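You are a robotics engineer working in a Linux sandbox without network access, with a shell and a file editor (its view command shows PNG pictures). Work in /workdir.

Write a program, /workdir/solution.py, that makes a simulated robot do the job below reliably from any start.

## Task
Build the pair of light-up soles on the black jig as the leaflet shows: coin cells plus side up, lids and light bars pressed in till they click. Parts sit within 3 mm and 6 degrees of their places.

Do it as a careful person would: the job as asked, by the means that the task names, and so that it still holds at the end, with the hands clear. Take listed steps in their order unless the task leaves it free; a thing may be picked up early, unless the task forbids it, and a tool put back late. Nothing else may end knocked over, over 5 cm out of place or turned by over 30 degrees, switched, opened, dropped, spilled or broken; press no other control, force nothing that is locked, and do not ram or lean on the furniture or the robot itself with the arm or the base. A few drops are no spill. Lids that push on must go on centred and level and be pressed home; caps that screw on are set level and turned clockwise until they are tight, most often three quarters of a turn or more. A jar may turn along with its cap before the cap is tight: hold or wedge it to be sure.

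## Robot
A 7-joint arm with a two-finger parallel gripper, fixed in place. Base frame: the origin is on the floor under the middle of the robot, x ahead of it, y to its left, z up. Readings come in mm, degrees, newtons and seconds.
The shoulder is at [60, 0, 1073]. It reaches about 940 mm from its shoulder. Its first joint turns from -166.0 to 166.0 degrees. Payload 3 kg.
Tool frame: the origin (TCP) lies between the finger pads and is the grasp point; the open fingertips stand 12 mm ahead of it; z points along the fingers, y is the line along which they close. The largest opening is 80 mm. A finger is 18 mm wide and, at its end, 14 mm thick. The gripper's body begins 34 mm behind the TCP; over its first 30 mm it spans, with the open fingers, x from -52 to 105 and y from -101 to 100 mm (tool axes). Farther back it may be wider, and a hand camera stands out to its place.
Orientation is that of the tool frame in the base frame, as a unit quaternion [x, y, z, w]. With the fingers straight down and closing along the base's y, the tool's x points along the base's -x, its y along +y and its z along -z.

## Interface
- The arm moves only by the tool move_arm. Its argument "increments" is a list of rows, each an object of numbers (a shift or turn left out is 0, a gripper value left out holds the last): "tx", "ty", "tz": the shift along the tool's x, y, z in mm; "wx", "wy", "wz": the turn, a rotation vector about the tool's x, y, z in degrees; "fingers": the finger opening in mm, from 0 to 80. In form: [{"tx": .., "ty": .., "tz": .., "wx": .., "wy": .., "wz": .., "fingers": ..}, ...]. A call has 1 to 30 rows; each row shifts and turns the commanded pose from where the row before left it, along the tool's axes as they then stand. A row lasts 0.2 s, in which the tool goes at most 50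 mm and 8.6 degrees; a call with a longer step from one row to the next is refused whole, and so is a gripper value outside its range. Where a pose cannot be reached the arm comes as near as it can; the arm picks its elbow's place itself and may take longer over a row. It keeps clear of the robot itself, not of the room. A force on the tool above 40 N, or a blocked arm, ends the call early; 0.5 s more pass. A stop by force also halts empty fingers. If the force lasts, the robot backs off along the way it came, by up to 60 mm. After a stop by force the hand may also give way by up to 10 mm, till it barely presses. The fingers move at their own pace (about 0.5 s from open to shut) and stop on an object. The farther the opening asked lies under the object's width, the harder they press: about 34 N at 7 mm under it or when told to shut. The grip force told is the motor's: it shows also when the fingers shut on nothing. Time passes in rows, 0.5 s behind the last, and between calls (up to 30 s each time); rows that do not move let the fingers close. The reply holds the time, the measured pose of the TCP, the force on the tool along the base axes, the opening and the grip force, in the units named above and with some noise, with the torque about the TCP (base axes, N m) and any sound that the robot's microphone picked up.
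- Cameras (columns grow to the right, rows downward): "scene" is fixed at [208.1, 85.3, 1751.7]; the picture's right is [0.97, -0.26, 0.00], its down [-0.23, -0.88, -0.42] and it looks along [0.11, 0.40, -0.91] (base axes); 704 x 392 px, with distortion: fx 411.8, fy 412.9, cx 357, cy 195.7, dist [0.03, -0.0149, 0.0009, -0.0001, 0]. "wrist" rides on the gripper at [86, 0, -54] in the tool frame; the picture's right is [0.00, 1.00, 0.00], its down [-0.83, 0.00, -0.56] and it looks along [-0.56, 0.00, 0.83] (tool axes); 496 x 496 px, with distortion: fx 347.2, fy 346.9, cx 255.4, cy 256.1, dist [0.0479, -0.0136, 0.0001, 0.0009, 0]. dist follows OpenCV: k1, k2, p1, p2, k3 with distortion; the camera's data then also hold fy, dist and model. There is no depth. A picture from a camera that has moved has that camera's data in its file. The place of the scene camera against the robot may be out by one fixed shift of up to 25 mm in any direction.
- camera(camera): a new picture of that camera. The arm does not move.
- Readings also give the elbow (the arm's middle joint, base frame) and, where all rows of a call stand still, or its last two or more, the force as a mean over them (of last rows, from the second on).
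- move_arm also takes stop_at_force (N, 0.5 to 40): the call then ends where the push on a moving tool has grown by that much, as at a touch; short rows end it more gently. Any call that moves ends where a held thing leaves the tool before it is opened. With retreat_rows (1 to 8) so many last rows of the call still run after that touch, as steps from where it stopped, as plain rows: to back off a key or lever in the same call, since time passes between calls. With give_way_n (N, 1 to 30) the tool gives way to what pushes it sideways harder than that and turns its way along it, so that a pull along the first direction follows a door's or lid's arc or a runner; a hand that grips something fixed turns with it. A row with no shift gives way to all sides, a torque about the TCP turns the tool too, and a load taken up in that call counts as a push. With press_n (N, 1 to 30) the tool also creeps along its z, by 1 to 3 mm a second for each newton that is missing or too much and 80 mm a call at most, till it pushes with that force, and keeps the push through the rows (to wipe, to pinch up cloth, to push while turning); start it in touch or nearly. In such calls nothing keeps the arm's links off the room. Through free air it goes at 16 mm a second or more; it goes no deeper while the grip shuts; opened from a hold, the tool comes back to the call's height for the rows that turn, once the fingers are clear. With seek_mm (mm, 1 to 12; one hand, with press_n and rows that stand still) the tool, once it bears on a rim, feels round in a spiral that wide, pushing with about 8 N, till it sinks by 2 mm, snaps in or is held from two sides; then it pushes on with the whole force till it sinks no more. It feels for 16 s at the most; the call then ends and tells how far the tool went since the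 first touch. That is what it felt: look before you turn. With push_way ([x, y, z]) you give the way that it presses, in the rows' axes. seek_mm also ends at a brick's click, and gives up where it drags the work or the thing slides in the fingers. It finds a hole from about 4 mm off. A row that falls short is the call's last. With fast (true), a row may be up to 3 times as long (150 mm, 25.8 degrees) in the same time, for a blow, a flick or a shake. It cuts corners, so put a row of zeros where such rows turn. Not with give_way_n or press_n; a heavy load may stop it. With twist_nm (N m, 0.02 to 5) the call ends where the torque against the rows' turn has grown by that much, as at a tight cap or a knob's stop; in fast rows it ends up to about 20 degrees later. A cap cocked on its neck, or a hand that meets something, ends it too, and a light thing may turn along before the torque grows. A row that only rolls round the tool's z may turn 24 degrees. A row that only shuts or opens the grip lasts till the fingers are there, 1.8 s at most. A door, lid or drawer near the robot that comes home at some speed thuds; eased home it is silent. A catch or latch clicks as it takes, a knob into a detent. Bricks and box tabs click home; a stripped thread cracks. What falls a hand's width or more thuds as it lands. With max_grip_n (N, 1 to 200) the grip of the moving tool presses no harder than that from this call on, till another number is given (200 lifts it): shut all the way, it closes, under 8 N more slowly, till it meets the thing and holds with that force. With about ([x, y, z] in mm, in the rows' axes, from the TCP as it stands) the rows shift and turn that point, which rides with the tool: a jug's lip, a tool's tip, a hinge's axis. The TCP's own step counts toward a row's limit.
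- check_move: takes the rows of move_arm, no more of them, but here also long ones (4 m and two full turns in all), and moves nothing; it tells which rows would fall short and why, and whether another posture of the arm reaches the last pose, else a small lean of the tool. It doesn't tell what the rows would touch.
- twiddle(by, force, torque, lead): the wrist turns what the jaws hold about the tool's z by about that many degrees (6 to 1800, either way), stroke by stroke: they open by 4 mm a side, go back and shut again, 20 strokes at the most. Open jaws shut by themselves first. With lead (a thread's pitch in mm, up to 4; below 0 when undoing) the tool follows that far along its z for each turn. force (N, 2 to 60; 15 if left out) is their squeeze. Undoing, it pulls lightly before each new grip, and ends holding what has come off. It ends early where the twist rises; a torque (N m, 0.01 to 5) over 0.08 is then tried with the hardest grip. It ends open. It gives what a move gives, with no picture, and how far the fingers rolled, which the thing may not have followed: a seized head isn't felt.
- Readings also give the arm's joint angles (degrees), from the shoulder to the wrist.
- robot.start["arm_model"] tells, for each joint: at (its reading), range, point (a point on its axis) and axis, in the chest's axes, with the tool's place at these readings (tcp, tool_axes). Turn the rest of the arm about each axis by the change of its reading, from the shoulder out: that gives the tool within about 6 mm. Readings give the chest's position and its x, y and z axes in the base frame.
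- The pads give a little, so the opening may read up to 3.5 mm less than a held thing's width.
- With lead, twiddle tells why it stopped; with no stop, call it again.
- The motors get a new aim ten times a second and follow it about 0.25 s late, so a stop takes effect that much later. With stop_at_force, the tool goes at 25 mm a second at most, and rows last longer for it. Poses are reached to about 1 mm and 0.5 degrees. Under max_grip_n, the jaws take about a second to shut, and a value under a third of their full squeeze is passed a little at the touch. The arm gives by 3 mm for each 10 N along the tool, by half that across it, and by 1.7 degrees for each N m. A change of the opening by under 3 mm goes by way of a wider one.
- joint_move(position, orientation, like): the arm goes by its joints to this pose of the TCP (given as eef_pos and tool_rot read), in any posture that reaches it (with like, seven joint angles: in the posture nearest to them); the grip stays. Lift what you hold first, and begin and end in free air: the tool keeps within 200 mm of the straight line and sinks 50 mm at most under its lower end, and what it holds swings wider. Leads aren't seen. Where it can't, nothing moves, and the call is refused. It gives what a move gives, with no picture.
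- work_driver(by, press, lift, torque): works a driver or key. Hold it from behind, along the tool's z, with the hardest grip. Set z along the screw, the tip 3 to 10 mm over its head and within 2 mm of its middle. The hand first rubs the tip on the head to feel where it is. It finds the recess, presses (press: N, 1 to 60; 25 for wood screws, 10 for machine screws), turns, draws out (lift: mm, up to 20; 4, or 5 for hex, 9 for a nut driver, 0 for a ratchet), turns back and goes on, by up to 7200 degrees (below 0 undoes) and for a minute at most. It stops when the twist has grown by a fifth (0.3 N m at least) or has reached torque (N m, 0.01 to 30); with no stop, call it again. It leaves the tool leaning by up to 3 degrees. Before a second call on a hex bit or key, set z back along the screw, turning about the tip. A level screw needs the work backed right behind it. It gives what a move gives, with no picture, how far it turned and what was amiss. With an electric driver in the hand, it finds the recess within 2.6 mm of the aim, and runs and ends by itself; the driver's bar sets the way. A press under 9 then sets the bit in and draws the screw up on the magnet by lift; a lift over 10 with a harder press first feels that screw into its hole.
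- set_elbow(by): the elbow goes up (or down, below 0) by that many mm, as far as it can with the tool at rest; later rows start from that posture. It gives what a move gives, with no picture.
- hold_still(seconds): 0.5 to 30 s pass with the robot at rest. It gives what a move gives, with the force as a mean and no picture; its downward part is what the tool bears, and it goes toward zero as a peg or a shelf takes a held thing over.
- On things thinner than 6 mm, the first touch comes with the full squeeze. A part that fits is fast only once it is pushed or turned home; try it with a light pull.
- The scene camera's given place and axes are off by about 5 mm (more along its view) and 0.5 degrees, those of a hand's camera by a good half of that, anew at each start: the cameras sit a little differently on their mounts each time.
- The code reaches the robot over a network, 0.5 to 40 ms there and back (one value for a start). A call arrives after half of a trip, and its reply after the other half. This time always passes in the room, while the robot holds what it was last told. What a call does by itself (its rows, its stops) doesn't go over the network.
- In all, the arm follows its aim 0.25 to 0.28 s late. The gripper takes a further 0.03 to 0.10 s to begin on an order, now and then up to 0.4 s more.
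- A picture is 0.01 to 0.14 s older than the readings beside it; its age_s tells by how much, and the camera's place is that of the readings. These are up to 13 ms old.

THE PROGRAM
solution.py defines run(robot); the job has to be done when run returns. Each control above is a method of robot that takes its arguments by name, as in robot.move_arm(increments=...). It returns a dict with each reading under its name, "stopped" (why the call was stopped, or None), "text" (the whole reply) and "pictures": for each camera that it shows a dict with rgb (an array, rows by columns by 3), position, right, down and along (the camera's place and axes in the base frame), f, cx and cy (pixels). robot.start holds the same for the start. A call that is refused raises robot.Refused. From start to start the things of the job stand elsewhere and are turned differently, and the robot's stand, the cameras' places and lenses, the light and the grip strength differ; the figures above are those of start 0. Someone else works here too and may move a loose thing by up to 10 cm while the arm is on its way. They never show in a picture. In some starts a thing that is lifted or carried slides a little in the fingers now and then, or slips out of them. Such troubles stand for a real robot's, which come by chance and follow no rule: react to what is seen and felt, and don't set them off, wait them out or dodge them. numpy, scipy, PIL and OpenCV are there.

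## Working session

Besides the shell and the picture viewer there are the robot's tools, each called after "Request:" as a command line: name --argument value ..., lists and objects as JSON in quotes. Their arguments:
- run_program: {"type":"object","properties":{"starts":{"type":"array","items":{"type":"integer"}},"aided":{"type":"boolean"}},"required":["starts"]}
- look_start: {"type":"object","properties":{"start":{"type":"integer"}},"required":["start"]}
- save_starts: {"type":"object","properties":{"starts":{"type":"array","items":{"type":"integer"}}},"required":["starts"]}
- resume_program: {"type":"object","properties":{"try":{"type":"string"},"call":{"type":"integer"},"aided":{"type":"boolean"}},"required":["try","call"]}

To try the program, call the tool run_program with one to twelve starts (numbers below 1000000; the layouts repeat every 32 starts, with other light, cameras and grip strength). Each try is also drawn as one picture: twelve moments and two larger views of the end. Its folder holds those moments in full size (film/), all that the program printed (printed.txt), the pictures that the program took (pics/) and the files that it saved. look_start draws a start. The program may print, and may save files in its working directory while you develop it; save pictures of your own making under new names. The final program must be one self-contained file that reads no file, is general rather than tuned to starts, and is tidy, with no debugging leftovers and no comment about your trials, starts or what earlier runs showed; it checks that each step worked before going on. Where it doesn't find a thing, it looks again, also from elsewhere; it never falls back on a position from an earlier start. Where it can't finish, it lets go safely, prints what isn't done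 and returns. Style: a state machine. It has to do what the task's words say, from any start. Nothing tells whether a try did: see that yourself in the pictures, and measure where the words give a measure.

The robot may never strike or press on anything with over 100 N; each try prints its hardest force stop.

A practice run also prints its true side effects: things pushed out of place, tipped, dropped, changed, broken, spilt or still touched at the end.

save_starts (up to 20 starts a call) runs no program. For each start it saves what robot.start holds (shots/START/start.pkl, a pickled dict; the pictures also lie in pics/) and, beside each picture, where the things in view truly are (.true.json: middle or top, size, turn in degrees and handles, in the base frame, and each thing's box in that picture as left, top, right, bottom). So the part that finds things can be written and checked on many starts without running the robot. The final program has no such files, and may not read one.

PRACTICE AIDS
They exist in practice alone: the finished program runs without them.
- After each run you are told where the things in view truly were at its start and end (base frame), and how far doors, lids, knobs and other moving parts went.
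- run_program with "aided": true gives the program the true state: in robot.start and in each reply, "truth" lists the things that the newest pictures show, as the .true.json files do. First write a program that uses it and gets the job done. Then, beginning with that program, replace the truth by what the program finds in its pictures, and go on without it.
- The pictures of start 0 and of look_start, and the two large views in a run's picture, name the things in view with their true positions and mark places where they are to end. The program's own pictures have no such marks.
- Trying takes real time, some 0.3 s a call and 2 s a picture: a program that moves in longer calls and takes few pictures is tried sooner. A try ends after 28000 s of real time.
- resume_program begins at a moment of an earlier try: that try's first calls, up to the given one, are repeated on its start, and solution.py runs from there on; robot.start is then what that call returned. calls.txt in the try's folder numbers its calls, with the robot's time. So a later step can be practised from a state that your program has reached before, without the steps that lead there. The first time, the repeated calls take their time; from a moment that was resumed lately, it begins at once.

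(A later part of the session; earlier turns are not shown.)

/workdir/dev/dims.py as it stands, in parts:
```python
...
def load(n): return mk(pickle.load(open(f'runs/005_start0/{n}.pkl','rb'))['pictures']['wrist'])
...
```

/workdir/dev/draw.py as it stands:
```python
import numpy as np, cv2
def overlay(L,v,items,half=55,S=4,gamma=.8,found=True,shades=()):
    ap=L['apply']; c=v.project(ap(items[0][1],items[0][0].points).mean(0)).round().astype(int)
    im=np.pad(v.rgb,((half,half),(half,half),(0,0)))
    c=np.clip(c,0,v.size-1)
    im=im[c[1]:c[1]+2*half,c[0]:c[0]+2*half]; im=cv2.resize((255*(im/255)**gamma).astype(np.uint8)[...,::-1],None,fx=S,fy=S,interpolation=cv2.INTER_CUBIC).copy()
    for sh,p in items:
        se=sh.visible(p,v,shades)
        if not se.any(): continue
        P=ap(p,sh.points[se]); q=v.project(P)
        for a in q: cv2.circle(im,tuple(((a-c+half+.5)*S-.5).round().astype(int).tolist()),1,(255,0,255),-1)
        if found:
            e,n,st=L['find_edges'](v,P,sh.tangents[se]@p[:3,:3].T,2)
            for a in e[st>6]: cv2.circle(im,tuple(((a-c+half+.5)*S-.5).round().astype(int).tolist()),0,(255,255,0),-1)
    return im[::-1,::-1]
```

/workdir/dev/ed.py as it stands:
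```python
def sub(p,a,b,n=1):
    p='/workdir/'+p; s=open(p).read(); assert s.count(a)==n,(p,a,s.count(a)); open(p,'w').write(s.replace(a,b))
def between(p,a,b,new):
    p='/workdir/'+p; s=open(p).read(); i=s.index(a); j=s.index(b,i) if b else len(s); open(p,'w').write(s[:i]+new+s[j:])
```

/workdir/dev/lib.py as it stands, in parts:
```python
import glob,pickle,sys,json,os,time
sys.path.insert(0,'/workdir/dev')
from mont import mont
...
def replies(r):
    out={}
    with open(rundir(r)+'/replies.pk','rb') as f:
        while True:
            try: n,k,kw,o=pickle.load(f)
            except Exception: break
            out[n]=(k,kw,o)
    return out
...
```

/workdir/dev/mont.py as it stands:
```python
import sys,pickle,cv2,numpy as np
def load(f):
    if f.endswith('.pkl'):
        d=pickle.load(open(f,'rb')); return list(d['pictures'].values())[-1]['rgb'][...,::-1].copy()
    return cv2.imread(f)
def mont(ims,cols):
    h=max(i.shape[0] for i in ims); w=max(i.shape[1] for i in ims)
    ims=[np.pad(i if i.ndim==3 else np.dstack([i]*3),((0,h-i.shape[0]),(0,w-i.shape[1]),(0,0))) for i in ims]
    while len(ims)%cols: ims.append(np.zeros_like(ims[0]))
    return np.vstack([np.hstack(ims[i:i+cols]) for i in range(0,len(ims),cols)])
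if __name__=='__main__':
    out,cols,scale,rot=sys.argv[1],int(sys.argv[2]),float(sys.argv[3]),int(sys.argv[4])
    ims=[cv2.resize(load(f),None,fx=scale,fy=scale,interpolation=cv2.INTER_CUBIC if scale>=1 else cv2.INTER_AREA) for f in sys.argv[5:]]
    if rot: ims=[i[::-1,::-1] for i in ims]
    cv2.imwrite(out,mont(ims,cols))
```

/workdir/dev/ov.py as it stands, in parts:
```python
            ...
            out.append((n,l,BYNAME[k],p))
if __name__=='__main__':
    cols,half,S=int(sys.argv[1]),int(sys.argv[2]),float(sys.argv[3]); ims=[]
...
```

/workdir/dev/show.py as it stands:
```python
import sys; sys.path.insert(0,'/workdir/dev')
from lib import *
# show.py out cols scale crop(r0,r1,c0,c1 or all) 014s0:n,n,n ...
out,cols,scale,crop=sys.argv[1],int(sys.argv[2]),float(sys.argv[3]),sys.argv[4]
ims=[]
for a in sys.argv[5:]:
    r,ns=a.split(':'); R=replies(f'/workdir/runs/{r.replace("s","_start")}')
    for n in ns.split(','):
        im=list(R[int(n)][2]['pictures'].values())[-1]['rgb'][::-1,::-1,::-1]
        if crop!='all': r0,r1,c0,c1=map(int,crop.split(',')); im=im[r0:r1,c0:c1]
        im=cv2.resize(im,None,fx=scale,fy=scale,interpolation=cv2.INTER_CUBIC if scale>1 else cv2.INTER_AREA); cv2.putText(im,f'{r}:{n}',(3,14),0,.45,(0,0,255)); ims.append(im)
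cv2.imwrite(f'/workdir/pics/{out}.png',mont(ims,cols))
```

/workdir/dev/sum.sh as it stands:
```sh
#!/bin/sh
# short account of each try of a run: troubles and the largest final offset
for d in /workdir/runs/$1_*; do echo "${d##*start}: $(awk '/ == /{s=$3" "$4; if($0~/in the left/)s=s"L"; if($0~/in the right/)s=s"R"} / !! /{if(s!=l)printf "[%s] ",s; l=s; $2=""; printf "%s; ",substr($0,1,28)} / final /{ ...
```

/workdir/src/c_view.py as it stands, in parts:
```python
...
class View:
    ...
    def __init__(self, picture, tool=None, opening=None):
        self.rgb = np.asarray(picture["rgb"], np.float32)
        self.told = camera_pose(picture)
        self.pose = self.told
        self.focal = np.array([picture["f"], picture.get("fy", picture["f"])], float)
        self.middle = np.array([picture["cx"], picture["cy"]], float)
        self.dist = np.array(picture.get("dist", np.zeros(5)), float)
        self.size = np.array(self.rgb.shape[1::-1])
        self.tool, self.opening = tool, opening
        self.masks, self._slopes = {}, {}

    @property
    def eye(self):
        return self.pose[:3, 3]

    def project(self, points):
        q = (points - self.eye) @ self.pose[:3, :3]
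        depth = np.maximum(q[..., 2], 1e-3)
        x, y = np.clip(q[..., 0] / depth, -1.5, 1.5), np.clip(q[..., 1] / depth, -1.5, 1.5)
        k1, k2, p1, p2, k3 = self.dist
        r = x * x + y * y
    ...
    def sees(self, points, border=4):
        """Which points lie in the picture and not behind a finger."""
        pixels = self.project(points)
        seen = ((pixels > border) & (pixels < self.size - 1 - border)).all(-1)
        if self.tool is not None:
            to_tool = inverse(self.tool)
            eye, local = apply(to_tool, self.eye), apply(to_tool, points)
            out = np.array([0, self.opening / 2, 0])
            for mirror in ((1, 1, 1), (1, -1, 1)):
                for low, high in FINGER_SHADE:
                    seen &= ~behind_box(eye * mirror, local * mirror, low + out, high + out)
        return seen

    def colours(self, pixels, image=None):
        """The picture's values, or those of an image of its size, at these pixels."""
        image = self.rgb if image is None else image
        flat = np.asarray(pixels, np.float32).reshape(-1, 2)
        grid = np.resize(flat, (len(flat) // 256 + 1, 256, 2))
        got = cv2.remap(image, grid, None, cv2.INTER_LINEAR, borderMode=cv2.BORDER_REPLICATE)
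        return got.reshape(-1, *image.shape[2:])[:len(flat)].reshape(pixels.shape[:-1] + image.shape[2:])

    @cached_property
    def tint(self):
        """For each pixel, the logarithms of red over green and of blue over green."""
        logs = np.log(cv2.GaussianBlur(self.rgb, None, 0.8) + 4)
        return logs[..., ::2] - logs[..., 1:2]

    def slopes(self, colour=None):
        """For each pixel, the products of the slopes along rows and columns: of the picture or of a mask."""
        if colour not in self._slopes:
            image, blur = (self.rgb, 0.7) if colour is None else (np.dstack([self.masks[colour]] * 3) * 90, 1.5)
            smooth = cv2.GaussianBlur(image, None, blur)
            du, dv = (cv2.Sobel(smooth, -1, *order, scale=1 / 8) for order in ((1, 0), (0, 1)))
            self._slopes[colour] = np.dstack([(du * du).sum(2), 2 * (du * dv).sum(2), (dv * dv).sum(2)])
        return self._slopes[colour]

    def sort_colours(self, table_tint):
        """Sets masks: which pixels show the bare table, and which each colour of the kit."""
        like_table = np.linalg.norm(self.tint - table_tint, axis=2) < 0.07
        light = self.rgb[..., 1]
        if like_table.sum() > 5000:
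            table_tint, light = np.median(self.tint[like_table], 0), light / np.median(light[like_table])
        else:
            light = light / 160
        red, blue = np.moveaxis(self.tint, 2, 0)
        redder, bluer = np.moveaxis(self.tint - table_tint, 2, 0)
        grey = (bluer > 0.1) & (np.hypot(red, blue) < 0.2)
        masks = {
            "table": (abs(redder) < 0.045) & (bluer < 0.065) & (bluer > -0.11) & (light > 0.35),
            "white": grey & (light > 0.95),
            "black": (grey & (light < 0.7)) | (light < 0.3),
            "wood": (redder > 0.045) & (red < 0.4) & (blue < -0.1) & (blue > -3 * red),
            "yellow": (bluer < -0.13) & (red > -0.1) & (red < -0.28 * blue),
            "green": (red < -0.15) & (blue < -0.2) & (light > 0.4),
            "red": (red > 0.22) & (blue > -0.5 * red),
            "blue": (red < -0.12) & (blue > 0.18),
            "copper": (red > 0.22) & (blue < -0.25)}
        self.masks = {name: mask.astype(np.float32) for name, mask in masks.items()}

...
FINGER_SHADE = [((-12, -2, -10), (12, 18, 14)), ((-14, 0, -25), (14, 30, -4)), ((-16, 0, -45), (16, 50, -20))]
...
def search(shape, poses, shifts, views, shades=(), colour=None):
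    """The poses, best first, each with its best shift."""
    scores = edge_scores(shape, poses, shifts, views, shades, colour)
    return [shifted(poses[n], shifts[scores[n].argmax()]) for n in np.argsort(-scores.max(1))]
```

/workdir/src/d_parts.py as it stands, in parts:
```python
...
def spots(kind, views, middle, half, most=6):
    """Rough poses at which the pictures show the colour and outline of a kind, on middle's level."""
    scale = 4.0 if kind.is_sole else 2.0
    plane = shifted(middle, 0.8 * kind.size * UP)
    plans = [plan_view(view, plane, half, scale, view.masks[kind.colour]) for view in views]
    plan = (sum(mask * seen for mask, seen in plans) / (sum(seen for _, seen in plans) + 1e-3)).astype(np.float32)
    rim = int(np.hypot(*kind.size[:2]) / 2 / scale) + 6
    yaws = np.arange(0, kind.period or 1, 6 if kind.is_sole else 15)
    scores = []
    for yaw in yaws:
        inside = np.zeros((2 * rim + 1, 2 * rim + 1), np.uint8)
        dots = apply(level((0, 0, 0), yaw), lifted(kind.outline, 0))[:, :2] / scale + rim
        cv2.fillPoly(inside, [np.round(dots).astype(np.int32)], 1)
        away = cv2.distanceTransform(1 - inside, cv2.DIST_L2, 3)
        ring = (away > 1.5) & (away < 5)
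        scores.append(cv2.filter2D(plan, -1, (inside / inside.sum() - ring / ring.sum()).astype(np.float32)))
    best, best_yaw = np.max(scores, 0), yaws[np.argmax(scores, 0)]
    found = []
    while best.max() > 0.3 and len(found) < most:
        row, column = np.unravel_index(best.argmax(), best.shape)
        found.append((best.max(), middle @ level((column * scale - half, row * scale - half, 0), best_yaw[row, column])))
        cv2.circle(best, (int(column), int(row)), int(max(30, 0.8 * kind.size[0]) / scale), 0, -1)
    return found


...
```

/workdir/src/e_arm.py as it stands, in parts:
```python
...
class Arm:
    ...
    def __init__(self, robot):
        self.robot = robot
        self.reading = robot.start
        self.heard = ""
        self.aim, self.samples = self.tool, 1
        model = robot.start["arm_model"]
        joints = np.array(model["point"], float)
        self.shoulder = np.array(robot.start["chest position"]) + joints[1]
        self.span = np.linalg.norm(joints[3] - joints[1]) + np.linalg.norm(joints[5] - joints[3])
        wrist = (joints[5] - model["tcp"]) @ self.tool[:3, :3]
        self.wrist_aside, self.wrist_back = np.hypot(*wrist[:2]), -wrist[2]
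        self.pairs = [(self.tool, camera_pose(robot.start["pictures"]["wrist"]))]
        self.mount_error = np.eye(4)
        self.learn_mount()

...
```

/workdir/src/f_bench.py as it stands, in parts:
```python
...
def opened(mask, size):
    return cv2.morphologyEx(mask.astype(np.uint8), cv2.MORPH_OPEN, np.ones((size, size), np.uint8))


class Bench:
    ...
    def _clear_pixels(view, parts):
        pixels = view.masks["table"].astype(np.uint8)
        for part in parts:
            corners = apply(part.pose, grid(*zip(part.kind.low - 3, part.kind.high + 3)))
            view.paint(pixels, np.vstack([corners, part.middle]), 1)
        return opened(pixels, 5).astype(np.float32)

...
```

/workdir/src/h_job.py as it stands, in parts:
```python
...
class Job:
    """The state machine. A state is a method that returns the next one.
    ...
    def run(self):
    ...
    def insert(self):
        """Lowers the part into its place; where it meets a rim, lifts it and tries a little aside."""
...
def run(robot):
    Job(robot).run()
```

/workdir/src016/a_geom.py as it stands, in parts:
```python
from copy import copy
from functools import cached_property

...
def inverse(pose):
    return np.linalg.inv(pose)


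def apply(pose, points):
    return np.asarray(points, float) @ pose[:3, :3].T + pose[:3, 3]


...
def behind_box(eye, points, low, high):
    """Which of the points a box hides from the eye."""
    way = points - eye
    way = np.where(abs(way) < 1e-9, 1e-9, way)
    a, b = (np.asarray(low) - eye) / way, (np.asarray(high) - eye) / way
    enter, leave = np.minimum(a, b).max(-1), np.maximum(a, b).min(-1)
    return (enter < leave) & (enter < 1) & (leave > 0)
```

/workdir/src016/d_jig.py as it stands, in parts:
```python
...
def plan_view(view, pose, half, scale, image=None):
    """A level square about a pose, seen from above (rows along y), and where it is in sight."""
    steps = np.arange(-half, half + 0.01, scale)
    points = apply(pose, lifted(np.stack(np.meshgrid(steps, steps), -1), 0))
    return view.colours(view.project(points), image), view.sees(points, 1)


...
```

```bash
cd /workdir; tail -n 8 runs/017_start72/printed.txt runs/017_start79/printed.txt; cat runs/017_start72/steps.txt; ls runs/017_start72; free -m; dev/sum.sh 017
```

```text
==> runs/017_start72/printed.txt <==

==> runs/017_start79/printed.txt <==
34 calibrated 0.07 [378.7 456.7 750.1]
calls.txt
film
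film.png
log.txt
pics
poses.pk
printed.txt
replies.pk
solution.py
steps.txt
               total        used        free      shared  buff/cache   available
Mem:            3984         348        3557          13         305        3636
Swap:              0           0           0
70: 34  short 15; [right sole] 87  it slipped from the fing; [battery lidR] 252  it slipped from the fin; max 1.3
72: max 0.0
73: 34  short 15; max 0.0
74: [battery caseL] 91  set down [182.5 655.0 75; [battery lidL] 209  it slipped from the fin; [blue lightR] 348  it is not where it was; 362  it is not where it was; 376  it is not where it was; 390  it is not where it was; 404  it is not where it was; 430  the fingers did not get; 445  it is not where it was; 477  hop; 479  slid; 482  slid; 493  it lies beside its plac; 519  the fingers did not get; 545  the fingers did not get; 566  the fingers did not get; 593  the fingers did not get; 619  the fingers did not get; 645  the fingers did not get; 664  it does not go home; 690  the fingers did not get; 709  it does not go home; 735  the fingers did not get; 754  it does not go home; 780  the fingers did not get; 799  it does not go home; 825  the fingers did not get; 844  it does not go home; 870  the fingers did not get; 889  it does not go home; max 0.0
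75: [battery lidL] 199  hop; [forefoot padL] 340  slid; [forefoot padR] 365  slid; max 1.4
77: [battery lidR] 216  the fingers did not get; [red lightR] 300  hop; 304  hop; 314  hop; 318  hop; 328  hop; 338  hop; 342  hop; [forefoot padR] 444  slid; max 1.3
78: [battery caseL] 105  the fingers did not get; [coin cellL] 172  it slipped from the fin; [battery lidR] 264  slid; 270  hop; max 0.6
79: max 0.0
80: 34  short 15; [right sole] 73  it is not where it was; 94  it slipped from the fing; 120  it slipped from the fin; [battery lidL] 253  hop; 258  hop; 268  it does not lie in its ; max 1.5
81: [red lightL] 275  the fingers did not get; max 1.0
82: [battery caseL] 105  it slipped from the fin; 118  the fingers cannot get ; [coin cellR] 196  slid; [battery lidL] 233  it does not lie in its ; [blue lightL] 370  hop; [blue lightR] 400  hop; 410  hop; 418  it lies beside its plac; 438  set down [686.0 225.2 7; [forefoot padL] 484  slid; max 1.3
83: [red lightR] 282  hop; [forefoot padL] 350  slid; max 0.7
```

```bash
cd /workdir && (dmesg 2>/dev/null | tail -5); cat /sys/fs/cgroup/memory.events /sys/fs/cgroup/memory.max /sys/fs/cgroup/memory.peak 2>/dev/null; ps aux --sort=-rss | head -5 | cut -c1-200; tail -3 runs/017_start72/calls.txt runs/017_start79/calls.txt runs/017_start73/calls.txt| cut -c1-200; cat runs/017_start79/steps.txt; tail -2 runs/017_start73/steps.txt runs/017_start73/printed.txt; ls -la --time-style=full-iso runs/017_start7[0239]/ | cut -c30-; df -h /workdir | tail -1
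```

```text
USER       PID %CPU %MEM    VSZ   RSS TTY      STAT START   TIME COMMAND
root         1  0.6  0.3  66056 13660 ?        S<Ll 15:25   1:15 /process_api --firecracker-init --addr 0.0.0.0:2024 --max-ws-buffer-size 32768 --block-local-connections --log-vsock-port 5002 --contro
agent     9088  0.0  0.1   7112  4204 ?        R    18:28   0:00 ps aux --sort=-rss
agent      444  0.0  0.0   6032  3444 ?        Ss   15:25   0:00 bash /dev/fd/3
34 calibrated 0.07 [520.3 527.1 750.6]


 4096 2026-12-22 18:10:46.997446989 +0000 .
 4096 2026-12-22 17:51:08.025397262 +0000 ..
  655 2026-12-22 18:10:32.978242344 +0000 cal.pk
 8894 1970-01-01 00:00:00.000000000 +0000 calls.txt
 4096 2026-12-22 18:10:46.881446985 +0000 film
51707 1970-01-01 00:00:00.000000000 +0000 film.png
98527 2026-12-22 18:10:32.545446380 +0000 log.txt
12288 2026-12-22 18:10:32.529446379 +0000 pics
37976 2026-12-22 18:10:32.973446398 +0000 poses.pk
  121 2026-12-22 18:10:32.973446398 +0000 printed.txt
96829 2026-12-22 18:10:32.545446380 +0000 replies.pk
94395 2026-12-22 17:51:07.760982566 +0000 solution.py
 8909 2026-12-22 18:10:32.973446398 +0000 steps.txt



 4096 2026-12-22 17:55:05.729407288 +0000 .
 4096 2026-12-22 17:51:08.025397262 +0000 ..
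  599 1970-01-01 00:00:00.000000000 +0000 calls.txt
 4096 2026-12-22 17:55:05.329407271 +0000 film
73267 1970-01-01 00:00:00.000000000 +0000 film.png
 4927 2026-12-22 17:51:02.954959128 +0000 log.txt
 4096 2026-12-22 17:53:18.927612084 +0000 pics
    0 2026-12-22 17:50:35.551339048 +0000 poses.pk
    0 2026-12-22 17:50:35.066871091 +0000 printed.txt
18496 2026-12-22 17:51:02.954959128 +0000 replies.pk
94395 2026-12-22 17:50:34.752363056 +0000 solution.py
   39 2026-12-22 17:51:03.965397091 +0000 steps.txt



 4096 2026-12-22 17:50:35.645395897 +0000 .
 4096 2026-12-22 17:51:08.025397262 +0000 ..
 4096 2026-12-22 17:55:57.969409492 +0000 .link
 6577 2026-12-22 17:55:58.005409493 +0000 log.txt
 4096 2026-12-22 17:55:57.961409491 +0000 pics
    0 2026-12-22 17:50:35.645395897 +0000 poses.pk
    0 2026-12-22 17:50:35.286070458 +0000 printed.txt
61563 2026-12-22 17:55:58.005409493 +0000 replies.pk
94395 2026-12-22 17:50:34.946615735 +0000 solution.py
   54 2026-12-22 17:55:45.101408949 +0000 steps.txt



 4096 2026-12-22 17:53:25.341403054 +0000 .
 4096 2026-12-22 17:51:08.025397262 +0000 ..
  599 1970-01-01 00:00:00.000000000 +0000 calls.txt
 4096 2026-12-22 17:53:24.973403039 +0000 film
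92382 1970-01-01 00:00:00.000000000 +0000 film.png
 4914 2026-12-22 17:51:03.513397072 +0000 log.txt
 4096 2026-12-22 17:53:18.945402784 +0000 pics
    0 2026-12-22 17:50:36.032713142 +0000 poses.pk
    0 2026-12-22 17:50:35.707139419 +0000 printed.txt
18000 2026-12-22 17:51:03.513397072 +0000 replies.pk
94395 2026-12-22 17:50:35.396447097 +0000 solution.py
   39 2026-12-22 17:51:05.249397145 +0000 steps.txt
/dev/vda        252G  4.7G   77G   6% /tail: option used in invalid context -- 3
tail: option used in invalid context -- 2
```

```bash
cd /workdir && cat > dev/replay.py <<'E'
import sys; sys.path.insert(0,'/workdir/dev')
from lib import *
import resource,lib
class Replay:
    """feeds the recorded replies of a try to the program (the moves asked are ignored)"""
    class Refused(Exception): pass
    def __init__(s,d,last):
        s.f=open(d+'/replies.pk','rb'); s.start=pickle.load(s.f)[3]; s.n=0; s.last=last
    def __getattr__(s,k):
        def f(**kw):
            if s.n>=s.last: raise EOFError
            s.n,kk,_,o=pickle.load(s.f)
            if kk!=k: raise EOFError(f'diverged at {s.n}: {k} for {kk}')
            return o
        return f
def replay(d,last,verbose=False):
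    r=Replay(d,last); job=Job(r)
    if verbose: lib.note=lambda *a: print(r.n,*[x.name if isinstance(x,Kind) else x for x in a if not(isinstance(x,np.ndarray) and x.shape==(4,4))],'rss',resource.getrusage(0).ru_maxrss//1024,'cpu %.0f'%time.process_time())
    try: job.run()
    except EOFError as e: print('end',r.n,e)
    return job
if __name__=='__main__':
    print(resource.getrusage(0).ru_maxrss//1024); replay(sys.argv[1],int(sys.argv[2]),True)
E
python dev/replay.py runs/017_start70 70
```

```text
104
34 calibrated 0.07725227988326133 [414.21 491.83 750.13] rss 345 cpu 6
34 !! short 15 rss 424 cpu 29
46 stock 16 rss 544 cpu 59
46 == left sole [306.27 635.5  739.92] pitch 0.04586194989502701 twist -21.614973010486153 width 58 rss 544 cpu 59
48 track left sole 0.9474576271186441 [-0.17 -0.13] 0.006420758340499023 rss 544 cpu 59
51 at [-0.28 -0.31 -0.38] rss 544 cpu 59
53 gripped left sole 56.9 0.7911832946635731 [-0.18 -0.85  0.39] rss 544 cpu 59
56 in hand left sole 0.8955916473317865 rss 544 cpu 59
58 in hand left sole 0.9025522041763341 rss 544 cpu 59
65 down [-0.27  0.05  0.01] left -0.014566594120310583 False [-0.3 -0.9 -0.9]  rss 544 cpu 59
69 track left sole 0.9462915601023018 [-0.19 -0.03] -0.0513233233575389 rss 544 cpu 59
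end 70 
```

```bash
cd /workdir && cat > /tmp/e.py <<'E'
import sys; sys.path.insert(0,'/workdir/dev')
from ed import *
V='src/c_view.py'
sub('src/a_geom.py','from functools import cached_property','from functools import lru_cache')
sub(V,'np.asarray(picture["rgb"], np.float32)','np.asarray(picture["rgb"], np.uint8)')
sub(V,'self.masks, self._slopes = {}, {}','self.masks = {}')
sub(V,'        image = self.rgb if image is None else image\n','        image = np.asarray(self.rgb if image is None else image, np.float32)\n')
sub(V,'    @cached_property\n','    @property\n')
sub(V,'cv2.GaussianBlur(self.rgb, None, 0.8)','cv2.GaussianBlur(np.float32(self.rgb), None, 0.8)')
between(V,'    def slopes(self','    def sort_colours','''    @lru_cache(maxsize=8)
    def slopes(self, colour):
        """For each pixel, the products of the slopes along rows and columns: of a mask, or of the picture."""
        image, blur = (np.dstack([self.masks[colour]] * 3) * 90, 1.5) if colour else (self.rgb, 0.7)
        smooth = cv2.GaussianBlur(np.float32(image), None, blur)
        du, dv = (cv2.Sobel(smooth, -1, *order, scale=1 / 8) for order in ((1, 0), (0, 1)))
        return np.dstack([(du * du).sum(2), 2 * (du * dv).sum(2), (dv * dv).sum(2)])

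''')
sub(V,'''        like_table = np.linalg.norm(self.tint - table_tint, axis=2) < 0.07
        light = self.rgb[..., 1]
''','''        tint, light = self.tint, self.rgb[..., 1]
        like_table = np.linalg.norm(tint - table_tint, axis=2) < 0.07
''')
sub(V,'np.median(self.tint[like_table], 0)','np.median(tint[like_table], 0)')
sub(V,'np.moveaxis(self.tint, 2, 0)','np.moveaxis(tint, 2, 0)')
sub(V,'np.moveaxis(self.tint - table_tint, 2, 0)','np.moveaxis(tint - table_tint, 2, 0)')
sub(V,'{name: mask.astype(np.float32) for','{name: mask.astype(np.uint8) for')
sub('src/f_bench.py','view.masks["table"].astype(np.uint8)','view.masks["table"].copy()')
sub('src/f_bench.py','return opened(pixels, 5).astype(np.float32)','return opened(pixels, 5)')
E
python /tmp/e.py && python dev/replay.py runs/017_start70 50; python - <<'E'
import sys; sys.path.insert(0,'/workdir/dev')
from replay import *
import cProfile,pstats
cProfile.run("replay('/workdir/runs/017_start75',36)",'/tmp/p'); pstats.Stats('/tmp/p').sort_stats('cumtime').print_stats(22)
E
```

```text
104
34 calibrated 0.07725227988326133 [414.21 491.83 750.13] rss 182 cpu 6
34 !! short 15 rss 267 cpu 28
46 stock 16 rss 305 cpu 59
46 == left sole [306.27 635.5  739.92] pitch 0.04586194989502701 twist -21.614973010486153 width 58 rss 305 cpu 59
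48 track left sole 0.9474576271186441 [-0.17 -0.13] 0.006420758340499023 rss 305 cpu 59
end 50 
end 36 
Tue Dec 22 18:35:50 2026    /tmp/p

         2926853 function calls (2926474 primitive calls) in 26.433 seconds

   Ordered by: cumulative time
   List reduced from 478 to 22 due to restriction <22>

   ncalls  tottime  percall  cumtime  percall filename:lineno(function)
        1    0.000    0.000   26.433   26.433 {built-in method builtins.exec}
        1    0.000    0.000   26.433   26.433 <string>:1(<module>)
        1    0.000    0.000   26.432   26.432 /workdir/dev/replay.py:16(replay)
        1    0.000    0.000   26.429   26.429 /workdir/src/h_job.py:38(run)
        1    0.000    0.000   21.795   21.795 /workdir/src/h_job.py:229(take_stock)
        8    0.006    0.001   20.096    2.512 /workdir/src/d_parts.py:50(identify)
     4808    1.135    0.000   17.623    0.004 /workdir/src/c_view.py:49(sees)
      331    0.035    0.000   15.172    0.046 /workdir/src/d_jig.py:4(plan_view)
    31598    3.605    0.000   15.035    0.000 /workdir/src/a_geom.py:96(behind_box)
        8    0.020    0.003   14.790    1.849 /workdir/src/d_parts.py:4(spots)
   120128   12.413    0.000   12.413    0.000 {method 'reduce' of 'numpy.ufunc' objects}
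    31967    0.018    0.000    5.609    0.000 {method 'max' of 'numpy.ndarray' objects}
    31953    0.017    0.000    5.605    0.000 {method 'min' of 'numpy.ndarray' objects}
       53    0.003    0.000    5.011    0.095 /workdir/src/d_parts.py:35(pin_down)
    37753    2.841    0.000    3.384    0.000 /workdir/src/c_view.py:29(project)
      149    0.207    0.001    3.060    0.021 /workdir/src/c_view.py:147(fit)
        2    0.000    0.000    2.512    1.256 /workdir/src/f_bench.py:130(chart)
        2    0.002    0.001    2.512    1.256 /workdir/src/f_bench.py:39(__init__)
       24    0.110    0.005    2.396    0.100 /workdir/src/f_bench.py:79(_carve)
        1    0.001    0.001    2.017    2.017 /workdir/src/h_job.py:180(locate_jig)
```

```bash
cd /workdir && cat > /tmp/e.py <<'E'
import sys; sys.path.insert(0,'/workdir/dev')
from ed import *
V='src/c_view.py'
between('src/a_geom.py','    way = points - eye\n','    return (enter < leave)','''    way = np.ascontiguousarray((points - eye).T) + 1e-9
    a, b = (low - eye)[:, None] / way, (high - eye)[:, None] / way
    enter, leave = np.minimum(a, b).max(0), np.maximum(a, b).min(0)
''')
between(V,'        pixels = self.project(points)\n        seen = (','    def colours(','''        inside = abs(self.project(points) - (self.size - 1) / 2) < (self.size - 1) / 2 - border
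        seen = inside[..., 0] & inside[..., 1]
        if self.tool is not None:
            to_tool = inverse(self.tool)
            eye, local = apply(to_tool, self.eye), apply(to_tool, points[seen])
            out = np.array([0, self.opening / 2, 0])
            seen[seen] = ~np.any([behind_box(eye * mirror, local * mirror, low + out, high + out)
                                  for mirror in ((1, 1, 1), (1, -1, 1)) for low, high in FINGER_SHADE], 0)
        return seen

''')
sub('src/d_parts.py','''    plans = [plan_view(view, plane, half, scale, view.masks[kind.colour]) for view in views]
    plan = (sum(mask * seen for mask, seen in plans) / (sum(seen for _, seen in plans) + 1e-3)).astype(np.float32)
''','''    hits, looks = 0.0, 1e-3
    for view in views:
        mask, seen = plan_view(view, plane, half, scale, view.masks[kind.colour])
        hits, looks = hits + mask * seen, looks + seen
    plan = np.float32(hits / looks)
''')
E
python /tmp/e.py && python dev/replay.py runs/017_start70 50; grep -n "" runs/017_start74/steps.txt | sed -n '/blue light bar in the right/,$p' | cut -d: -f2- | head -75 | cut -c1-130
```

```text
104
34 calibrated 0.07725227988326133 [414.21 491.83 750.13] rss 183 cpu 4
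34 !! short 15 rss 247 cpu 13
46 stock 16 rss 278 cpu 27
46 == left sole [306.27 635.5  739.92] pitch 0.04586194989502701 twist -21.614973010486153 width 58 rss 278 cpu 27
48 track left sole 0.9474576271186441 [-0.17 -0.13] 0.006420758340499023 rss 278 cpu 27
end 50 
346 == blue light bar in the right sole [536.2 199.3 740.5] pitch 20.00 twist -57.57 width 8.90
348 track blue light bar 0.52 [-0.8 0.9] -1.54
348 !! it is not where it was
354 sighting 0.78 [291.6 -171.8 6.6]
360 sighting 0.52 [291.6 -172.2 6.6]
360 examined 0.86 [292.7 -170.4 6.2] 1.52
360 found [292.7 -171.1 6.6] 0.00
360 == blue light bar in the right sole [535.4 199.1 740.6] pitch 20.00 twist -58.10 width 8.90
362 track blue light bar 0.54 [-0.3 -0.7] -0.83
362 !! it is not where it was
368 sighting 0.80 [291.3 -172.5 6.6]
374 sighting 0.58 [291.3 -172.9 6.6]
374 examined 0.78 [292.7 -170.8 6.5] 2.02
374 found [292.6 -170.8 6.6] 0.00
374 == blue light bar in the right sole [535.6 199.3 740.6] pitch 20.00 twist -58.08 width 8.90
376 track blue light bar 0.53 [-0.5 0.6] -1.37
376 !! it is not where it was
382 sighting 0.79 [292.6 -170.8 6.6]
388 sighting 0.54 [291.2 -172.7 6.6]
388 examined 0.84 [292.7 -170.9 6.5] 1.80
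388 found [292.7 -171.1 6.6] 0.00
388 == blue light bar in the right sole [535.5 199.1 740.6] pitch 20.00 twist -58.06 width 8.90
390 track blue light bar 0.51 [-0.1 -0.6] -1.10
390 !! it is not where it was
396 sighting 0.80 [291.3 -172.5 6.6]
402 sighting 0.58 [291.3 -172.9 6.6]
402 examined 0.87 [292.7 -171.0 6.3] 1.81
402 found [292.7 -171.3 6.6] 0.00
402 == blue light bar in the right sole [535.3 198.9 740.6] pitch 20.00 twist -58.11 width 8.90
404 track blue light bar 0.51 [0.2 -0.2] -1.01
404 !! it is not where it was
410 sighting 0.80 [292.7 -171.3 6.6]
416 sighting 0.54 [291.3 -173.1 6.6]
416 examined 0.85 [292.7 -171.0 6.3] 0.72
416 found [292.7 -171.2 6.6] 0.00
416 == blue light bar in the right sole [535.3 199.0 740.6] pitch 20.00 twist -57.81 width 8.90
418 track blue light bar 0.55 [0.0 -0.4] -1.29
428 at [-22.8 1.6 -38.4]
430 !! the fingers did not get it
437 sighting 0.79 [292.7 -171.2 6.6]
443 sighting 0.56 [292.7 -171.7 6.6]
443 examined 0.83 [292.8 -170.9 6.5] 0.66
443 found [292.8 -170.9 6.6] 0.00
443 == blue light bar in the right sole [535.6 199.1 740.6] pitch 8.00 twist -59.50 width 8.90
445 track blue light bar 0.50 [-0.2 -0.1] -0.90
445 !! it is not where it was
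451 sighting 0.79 [291.4 -172.4 6.6]
457 sighting 0.57 [291.4 -172.8 6.6]
457 examined 0.81 [292.8 -170.6 6.3] 1.45
457 found [292.8 -170.9 6.6] 0.00
457 == blue light bar in the right sole [535.6 199.1 740.6] pitch 8.00 twist -59.15 width 8.90
459 track blue light bar 0.62 [1.0 0.2] 1.64
462 at [0.3 -0.2 0.2]
464 gripped blue light bar 8.00 0.80 [-0.3 -0.0 0.1]
467 in hand blue light bar 0.00
467 maybe slid blue light bar 0.00 [-0.0 -0.0 0.0] [0.0 -0.4 -0.0]
467 track right sole 0.81 [-0.4 0.2] 0.09
469 in hand blue light bar 0.00
469 maybe slid blue light bar 0.19 [0.0 0.0 -2.1] [0.1 -9.4 -0.8]
469 track right sole 0.77 [-0.2 -0.2] 0.24
477 down [0.6 -0.3 7.6] left 3.66 True [-0.5 -0.5 1.0] 
477 !! hop
479 in hand blue light bar 0.00
479 maybe slid blue light bar 0.71 [0.3 0.0 -1.7] [-0.1 -6.7 -0.3]
479 !! slid
482 in hand blue light bar 0.00
482 maybe slid blue light bar 0.97 [-7.1 0.0 -6.8] [0.0 42.2 0.2]
482 !! slid
484 in hand blue light bar 0.91
486 in hand blue light bar 0.84
489 down [-0.0 0.0 5.4] left -0.31 False [-0.1 -0.4 -1.0] 
493 track right sole 0.75 [0.3 0.2] -0.25
493 track blue light bar 0.66 [-0.2 -2.7] 0.01
493 !! it lies beside its place
499 sighting 0.78 [34.8 1.6 27.6]
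```

```bash
cd /workdir && python dev/show.py a 4 0.7 all 017s74:348,360,464,467,479,482,486,493; sed -n '419,429p' runs/017_start74/log.txt | cut -c1-420; python - <<'E'
import sys; sys.path.insert(0,'/workdir/dev')
from lib import *
R=replies('/workdir/runs/017_start74')
for n in (417,419,421,428): print(n,R[n][2]['joint angles'])
print(R[0][2]['arm_model']['range'])
print(R[421][2]['text'])
E
```

```text
419 move_arm 4 {'give_way_n': 12.0} t: 655.8 | eef_pos: [536.4, 198.8, 806.0] | tool_rot: [0.297, 0.939, -0.053, 0.163] | contact_force: [-0.2, 0.5, 0.5] | moment: [-0.04, 0.05, 0.03] | opening: 18.8 | finger_force: 0.0 | joint angles: [159.5, -31.1, -137.4, 131.9, -76.7, 36.7, 119.5] | out of reach, approached as far as the arm can: row 2 (row 2: joint 1, 7 at its end (1 is at the shoulder); short by 4.0 mm and 0.0 
420 move_arm 8 {'give_way_n': 12.0, 'stop_at_force': 4.0} t: 656.8 | eef_pos: [537.0, 197.9, 805.0] | tool_rot: [0.297, 0.939, -0.053, 0.163] | contact_force: [0.8, -0.3, -0.6] | moment: [0.0, -0.01, 0.03] | opening: 18.8 | finger_force: 0.1 | joint angles: [163.6, -29.4, -141.9, 132.0, -74.7, 34.3, 118.8] | out of reach, approached as far as the arm can: row 1 (row 1: joint 1, 7 at its end (1 is at the shoulder); sh
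421 move_arm 4 {'give_way_n': 12.0, 'stop_at_force': 4.0} t: 657.8 | eef_pos: [537.5, 198.5, 805.0] | tool_rot: [0.297, 0.939, -0.053, 0.163] | contact_force: [-0.5, -0.3, 0.4] | moment: [-0.03, 0.01, 0.0] | opening: 18.8 | finger_force: 0.1 | joint angles: [163.7, -29.5, -141.8, 131.9, -74.7, 34.4, 118.7] | out of reach, approached as far as the arm can: row 1 (row 1: joint 1, 7 at its end (1 is at the shoulder); sh
422 move_arm 4 {'give_way_n': 12.0, 'stop_at_force': 4.0} t: 658.8 | eef_pos: [538.4, 197.6, 805.1] | tool_rot: [0.297, 0.939, -0.053, 0.163] | contact_force: [-0.6, -0.5, 0.1] | moment: [-0.02, 0.01, -0.02] | opening: 18.8 | finger_force: 0.0 | joint angles: [163.6, -29.5, -141.9, 131.8, -74.7, 34.4, 118.7] | out of reach, approached as far as the arm can: row 1 (row 1: joint 1, 7 at its end (1 is at the shoulder); 
423 move_arm 4 {'give_way_n': 12.0, 'stop_at_force': 4.0} t: 659.8 | eef_pos: [539.6, 197.4, 803.9] | tool_rot: [0.297, 0.939, -0.053, 0.163] | contact_force: [0.5, 0.7, -0.1] | moment: [-0.03, 0.0, -0.01] | opening: 18.8 | finger_force: 0.0 | joint angles: [163.6, -29.9, -141.9, 131.6, -74.9, 34.4, 118.6] | out of reach, approached as far as the arm can: row 1 (row 1: joint 1, 7 at its end (1 is at the shoulder); sh
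424 move_arm 4 {'give_way_n': 12.0, 'stop_at_force': 4.0} t: 660.8 | eef_pos: [539.6, 197.4, 804.0] | tool_rot: [0.297, 0.939, -0.053, 0.163] | contact_force: [0.5, 0.0, -0.5] | moment: [0.01, -0.05, 0.0] | opening: 18.8 | finger_force: 0.1 | joint angles: [163.6, -29.8, -141.9, 131.6, -74.9, 34.4, 118.6] | out of reach, approached as far as the arm can: row 1 (row 1: joint 1, 7 at its end (1 is at the shoulder); sho
425 move_arm 4 {'give_way_n': 12.0, 'stop_at_force': 4.0} t: 661.8 | eef_pos: [540.3, 196.4, 804.1] | tool_rot: [0.297, 0.939, -0.053, 0.163] | contact_force: [-0.4, 0.2, 0.5] | moment: [0.03, 0.01, 0.0] | opening: 18.8 | finger_force: 0.0 | joint angles: [163.5, -29.9, -142.0, 131.6, -74.9, 34.4, 118.5] | out of reach, approached as far as the arm can: row 1 (row 1: joint 1, 7 at its end (1 is at the shoulder); shor
426 move_arm 4 {'give_way_n': 12.0, 'stop_at_force': 4.0} t: 662.8 | eef_pos: [540.8, 196.2, 803.2] | tool_rot: [0.301, 0.938, -0.053, 0.163] | contact_force: [-0.7, -0.3, 0.3] | moment: [0.01, -0.04, -0.01] | opening: 18.8 | finger_force: 0.1 | joint angles: [163.6, -30.1, -142.0, 131.3, -74.9, 34.6, 118.9] | out of reach, approached as far as the arm can: row 1 (row 1: joint 1, 7 at its end (1 is at the shoulder); 
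427 move_arm 8 {'give_way_n': 12.0, 'stop_at_force': 4.0} t: 663.8 | eef_pos: [542.2, 195.9, 803.2] | tool_rot: [0.301, 0.938, -0.053, 0.163] | contact_force: [-0.4, 0.0, 0.8] | moment: [0.03, 0.01, -0.04] | opening: 18.8 | finger_force: 0.1 | joint angles: [163.5, -30.3, -142.0, 131.1, -74.8, 34.7, 118.7] | out of reach, approached as far as the arm can: row 1 (row 1: joint 1, 7 at its end (1 is at the shoulder); sh
428 move_arm 3 {'give_way_n': 12.0, 'stop_at_force': 4.0} t: 664.8 | eef_pos: [542.2, 196.0, 803.2] | tool_rot: [0.301, 0.938, -0.053, 0.163] | contact_force: [0.2, -0.1, -0.5] | moment: [0.0, 0.03, 0.02] | opening: 18.8 | finger_force: 0.0 | joint angles: [163.5, -30.2, -142.0, 131.1, -74.8, 34.7, 118.8] | out of reach, approached as far as the arm can: row 1 (row 1: joint 1, 7 at its end (1 is at the shoulder); sho
429 move_arm 2 {} t: 666.3 | eef_pos: [542.2, 196.0, 803.2] | tool_rot: [0.301, 0.938, -0.053, 0.163] | contact_force: [0.6, 0.5, -0.5] | mean force: [0.01, 0.17, 0.0] | moment: [0.01, 0.02, -0.03] | opening: 0.0 | finger_force: 29.1 | joint angles: [163.5, -30.2, -142.0, 131.1, -74.8, 34.7, 118.8]
417 [159.0, -29.1, -136.6, 132.8, -75.1, 36.4, 118.1]
419 [159.5, -31.1, -137.4, 131.9, -76.7, 36.7, 119.5]
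421 [163.7, -29.5, -141.8, 131.9, -74.7, 34.4, 118.7]
428 [163.5, -30.2, -142.0, 131.1, -74.8, 34.7, 118.8]
[[-164.0, 164.0], [-99.0, 99.0], [-164.0, 164.0], [6.0, 174.0], [-164.0, 164.0], [-33.0, 179.0], [-209.0, 119.0]]
t: 657.8
eef_pos: [537.5, 198.5, 805.0]
tool_rot: [0.297, 0.939, -0.053, 0.163]
contact_force: [-0.5, -0.3, 0.4]
moment: [-0.03, 0.01, 0.0]
opening: 18.8
finger_force: 0.1
joint angles: [163.7, -29.5, -141.8, 131.9, -74.7, 34.4, 118.7]
elbow: [277.1, -9.7, 1315.5]
out of reach, approached as far as the arm can: row 1 (row 1: joint 1, 7 at its end (1 is at the shoulder); short by 2.0 mm and 0.0 degrees)
joints allow a turn about the tool's z of: [0.0, -330.0]
chest position: [0.2, 0.1, 1073.1]
chest axes: [[1.0, 0.0, 0.0], [0.0, 1.0, 0.0], [0.0, 0.0, 1.0]]
```

View /workdir/pics/a.png

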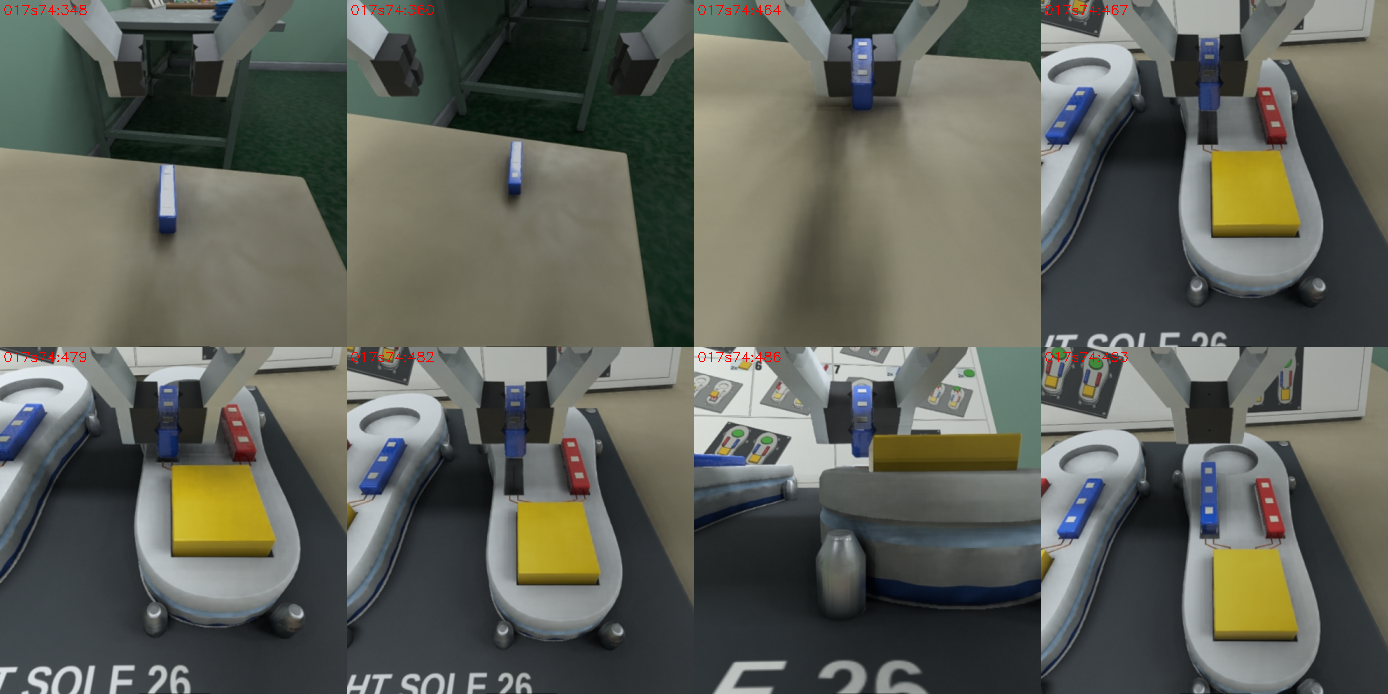

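```bash
cd /workdir && grep -c "out of reach" runs/01[5-7]_*/log.txt | grep -v ":0"; cat > dev/joints.py <<'E'
import sys,glob,re,numpy as np
np.set_printoptions(suppress=True,linewidth=200,precision=0)
for r in sys.argv[1:]:
  for d in sorted(glob.glob(f'/workdir/runs/{r}_*')):
    J=np.array([eval(m) for m in re.findall(r'joint angles: (\[.*?\])',open(d+'/log.txt').read())])
    print(d.split('/')[-1],'start',J[0],'min',J.min(0),'max',J.max(0),'flipped %.2f'%(abs(J[:,2])>90).mean())
E
python dev/joints.py 016 017; python - <<'E'
import sys; sys.path.insert(0,'/workdir/dev')
from lib import *
s=pickle.load(open('/workdir/shots/0/start.pkl','rb'))
for k,v in s['arm_model'].items(): print(k,v)
E
```

```text
runs/015_start44/log.txt:7
runs/017_start74/log.txt:244
016_start39 start [ 30. -22.   1. 138.   0.  63.  30.] min [  3. -22. -25.  46. -53. -12. -83.] max [ 98.  83.  41. 158.  23.  99.  89.] flipped 0.00
016_start65 start [ 44. -13.   0. 130.   0.  63.  44.] min [ -25.  -13.  -12.   46. -163.  -22. -132.] max [ 72.  84.  56. 132.  10. 114.  83.] flipped 0.00
016_start67 start [ 76. -30.   7. 146.   4.  65.  80.] min [ 22. -30. -24.  52. -40.  14. -96.] max [ 90.  71.  35. 146.  21.  93.  80.] flipped 0.00
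016_start68 start [ -2. -23. -25. 138. -11.  64. -20.] min [ -34.  -23.  -25.   50.  -47.    4. -152.] max [ 43.  74.  38. 159.  13.  99.  80.] flipped 0.00
016_start69 start [  5. -14.   0. 131.   0.  63.   5.] min [ -22.  -14.  -12.   50.  -51.    8. -154.] max [ 41.  72.  42. 151.  12. 102.  84.] flipped 0.00
016_start70 start [ 78.  -6.   1. 122.   0.  63.  79.] min [-32. -10. -31.  54. -41.   4. -92.] max [ 94.  47.  44. 160.  21.  98.  79.] flipped 0.00
017_start70 start [ 78.  -6.   1. 122.   0.  63.  79.] min [ -9. -19. -30.  55. -41.   4. -94.] max [ 95.  49.  34. 159.  21.  97.  79.] flipped 0.00
017_start72 start [ 37. -26.  56. 130.  23.  67.  81.] min [ -4. -26.   4.  77. -59.  16. -77.] max [ 60.  38.  57. 138.  23.  92.  93.] flipped 0.00
017_start73 start [ 26. -36.  -5. 150.  -3.  66.  23.] min [ -6. -36. -12.  64. -53.  17. -82.] max [ 79.  44.  46. 150.   4. 100.  86.] flipped 0.00
017_start74 start [ 49.  -6.   1. 122.   0.  64.  50.] min [   8.  -99. -152.   50. -144.    5. -149.] max [165.  78.  59. 149.  66.  99. 120.] flipped 0.36
017_start75 start [ 71.  -7.   1. 123.   0.  64.  72.] min [ 12.  -7. -22.  56. -44.  -6. -89.] max [ 90.  74.  38. 146.  17.  99.  78.] flipped 0.00
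017_start77 start [ 65. -23.   2. 140.   1.  63.  66.] min [ 15. -23. -24.  47. -44.   8. -89.] max [ 96.  75.  39. 152.  17. 105.  78.] flipped 0.00
017_start78 start [ 45. -16.   1. 133.   0.  63.  46.] min [   2.  -16.  -13.   47.  -52.   -1. -134.] max [ 87.  77.  46. 167.  17. 100.  86.] flipped 0.00
017_start79 start [ 66. -29.  27. 142.  14.  65.  84.] min [ 18. -29. -11.  59. -49.  26. -89.] max [ 67.  45.  29. 142.  14. 102.  84.] flipped 0.00
017_start80 start [ 40.  -9.   1. 126.   0.  63.  41.] min [   8.  -16.  -10.   48.  -60.    6. -128.] max [ 84.  74.  46. 157.   5. 104.  86.] flipped 0.00
017_start81 start [ 51.  -5.   1. 122.   0.  63.  52.] min [ -5.  -6. -18.  53. -49.   8. -90.] max [ 78.  65.  42. 156.  10.  98.  82.] flipped 0.00
017_start82 start [ 13. -22.   1. 139.   0.  63.  13.] min [ -14.  -22.  -13.   45.  -54.    3. -167.] max [ 61.  80.  47. 156.   6. 101.  87.] flipped 0.00
017_start83 start [ 78. -29.   2. 145.   1.  64.  80.] min [   9.  -30.  -40.   51.  -55.  -28. -203.] max [ 97.  85.  40. 159.  29.  97.  80.] flipped 0.00
at [94.32, -24.37, 14.0, 149.21, 7.02, 54.72, 103.05]
range [[-164.0, 164.0], [-99.0, 99.0], [-164.0, 164.0], [6.0, 174.0], [-164.0, 164.0], [-33.0, 179.0], [-209.0, 119.0]]
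point [[60.0, 0.0, 0.0], [60.0, 0.0, 0.0], [69.8, -130.0, 287.8], [44.4, -58.8, 320.9], [-46.8, 290.4, 165.9], [-46.8, 290.4, 165.9], [-66.7, 376.1, 59.0]]
axis [[0.0, 0.0, 1.0], [-0.9972, -0.0754, 0.0], [0.0311, -0.4115, 0.9109], [-0.9509, -0.2928, -0.0998], [-0.1843, 0.7953, -0.5775], [-0.9742, -0.2258, -0.0001], [0.0001, 0.0001, -1.0]]
slides [False, False, False, False, False, False, False]
tcp [-66.7, 376.1, -41.0]
tool_axes [[-1.0, 0.0, -0.0001], [0.0, 1.0, 0.0001], [0.0001, 0.0001, -1.0]]
```

```bash
cd /workdir && python - <<'E'
import re,numpy as np
np.set_printoptions(suppress=True,linewidth=200,precision=0)
last=None
for l in open('/workdir/runs/017_start74/log.txt'):
    m=re.search(r'joint angles: (\[.*?\])',l)
    n=int(l.split()[0])
    if m and 343<n<400: print(n,np.array(eval(re.search(r'eef_pos: (\[.*?\])',l).group(1))),np.array(eval(m.group(1))),'OUT' if 'out of reach' in l else '')
E
grep "out of reach" runs/015_start44/log.txt | sed 's/tool_rot.*joint angles/ /' | cut -c1-330 | head -3
```

```text
344 [420. 547. 790.] [ 52.  42.   5. 102.  -5.  37.  15.] 
345 [420. 547. 790.] [ 52.  42.   5. 102.  -5.  37.  15.] 
346 [420. 547. 808.] [ 52.  39.   5. 102.  -5.  38.  15.] 
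347 [534. 200. 818.] [ 69.  27. -41. 140.  -6.  11.  73.] 
349 [495. 217. 926.] [ 50.   5. -25. 135.  11.  46.  39.] 
351 [478. 175. 930.] [ 47.  -1. -25. 142.  -0.  43.   0.] 
353 [508. 109. 906.] [ 42.   1. -29. 147.  15.  29. -72.] 
355 [515. 116. 845.] [  38.   13.  -25.  143.   66.   30. -123.] 
357 [487. 179. 844.] [ 62.  14. -30. 149.  55.   5. -42.] 
359 [510. 216. 837.] [ 92.  34. -59. 137.  47.  28.  29.] 
361 [534. 199. 816.] [ 91.  43. -55. 136.  50.  19.  32.] 
363 [492. 215. 925.] [100.  18. -75. 134.  31.  51.  25.] 
365 [480. 177. 933.] [121.   8. -98. 142.  12.  45.  -8.] 
367 [506. 108. 906.] [ 122.   -0. -110.  148.   13.   28.  -72.] 
369 [515. 115. 846.] [ 124.  -25. -118.  149.    8.   12.  -83.] 
371 [486. 180. 845.] [ 165.  -14. -152.  149.  -53.    5.   41.] 
373 [509. 213. 837.] [ 152.  -26. -130.  136.  -55.   33.  100.] 
375 [534. 202. 818.] [ 157.  -30. -134.  133.  -76.   38.  119.] 
377 [496. 215. 927.] [124. -34. -98. 133. -34.  54.  72.] 
379 [478. 176. 932.] [112. -40. -88. 139. -48.  59.  34.] 
381 [507. 109. 906.] [100. -55. -92. 142. -65.  55. -18.] 
383 [517. 117. 847.] [ 101.  -66. -106.  142.  -74.   39.  -28.] 
385 [487. 179. 844.] [ 116.  -51. -104.  145.  -93.   42.   60.] 
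387 [512. 214. 836.] [ 132.  -51. -108.  134.  -79.   55.  111.] 
389 [535. 199. 818.] [ 160.  -29. -137.  133.  -74.   36.  118.] 
391 [493. 216. 926.] [124. -30. -98. 134. -31.  52.  70.] 
393 [478. 177. 932.] [112. -37. -88. 139. -45.  57.  32.] 
395 [506. 107. 907.] [100. -52. -92. 142. -63.  52. -19.] 
397 [514. 118. 845.] [ 102.  -64. -107.  142.  -73.   37.  -28.] 
399 [486. 180. 845.] [ 118.  -46. -106.  145.  -91.   37.   61.] 
356 move_arm 3 {'give_way_n': 12.0} t: 436.9 | eef_pos: [587.3, 215.5, 814.1] |  : [-29.3, 49.2, 44.9, 139.6, -4.3, -32.3, -46.6] | out of reach, approached as far as the arm can: row 1 (row 1: joint 6 at its end (1 is at the shoulder); short by 4.0 mm and 0.0 degrees)
357 move_arm 2 {'give_way_n': 12.0} t: 437.6 | eef_pos: [588.1, 214.7, 815.3] |  : [-29.5, 49.0, 45.0, 139.6, -4.3, -32.1, -46.5] | out of reach, approached as far as the arm can: row 1 (row 1: joint 6 at its end (1 is at the shoulder); short by 4.0 mm and 0.0 degrees)
358 move_arm 2 {'give_way_n': 12.0} t: 438.3 | eef_pos: [588.1, 214.7, 815.3] |  : [-29.5, 49.0, 45.0, 139.6, -4.3, -32.1, -46.5] | out of reach, approached as far as the arm can: row 1 (row 1: joint 6 at its end (1 is at the shoulder); short by 2.0 mm and 0.0 degrees)
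```

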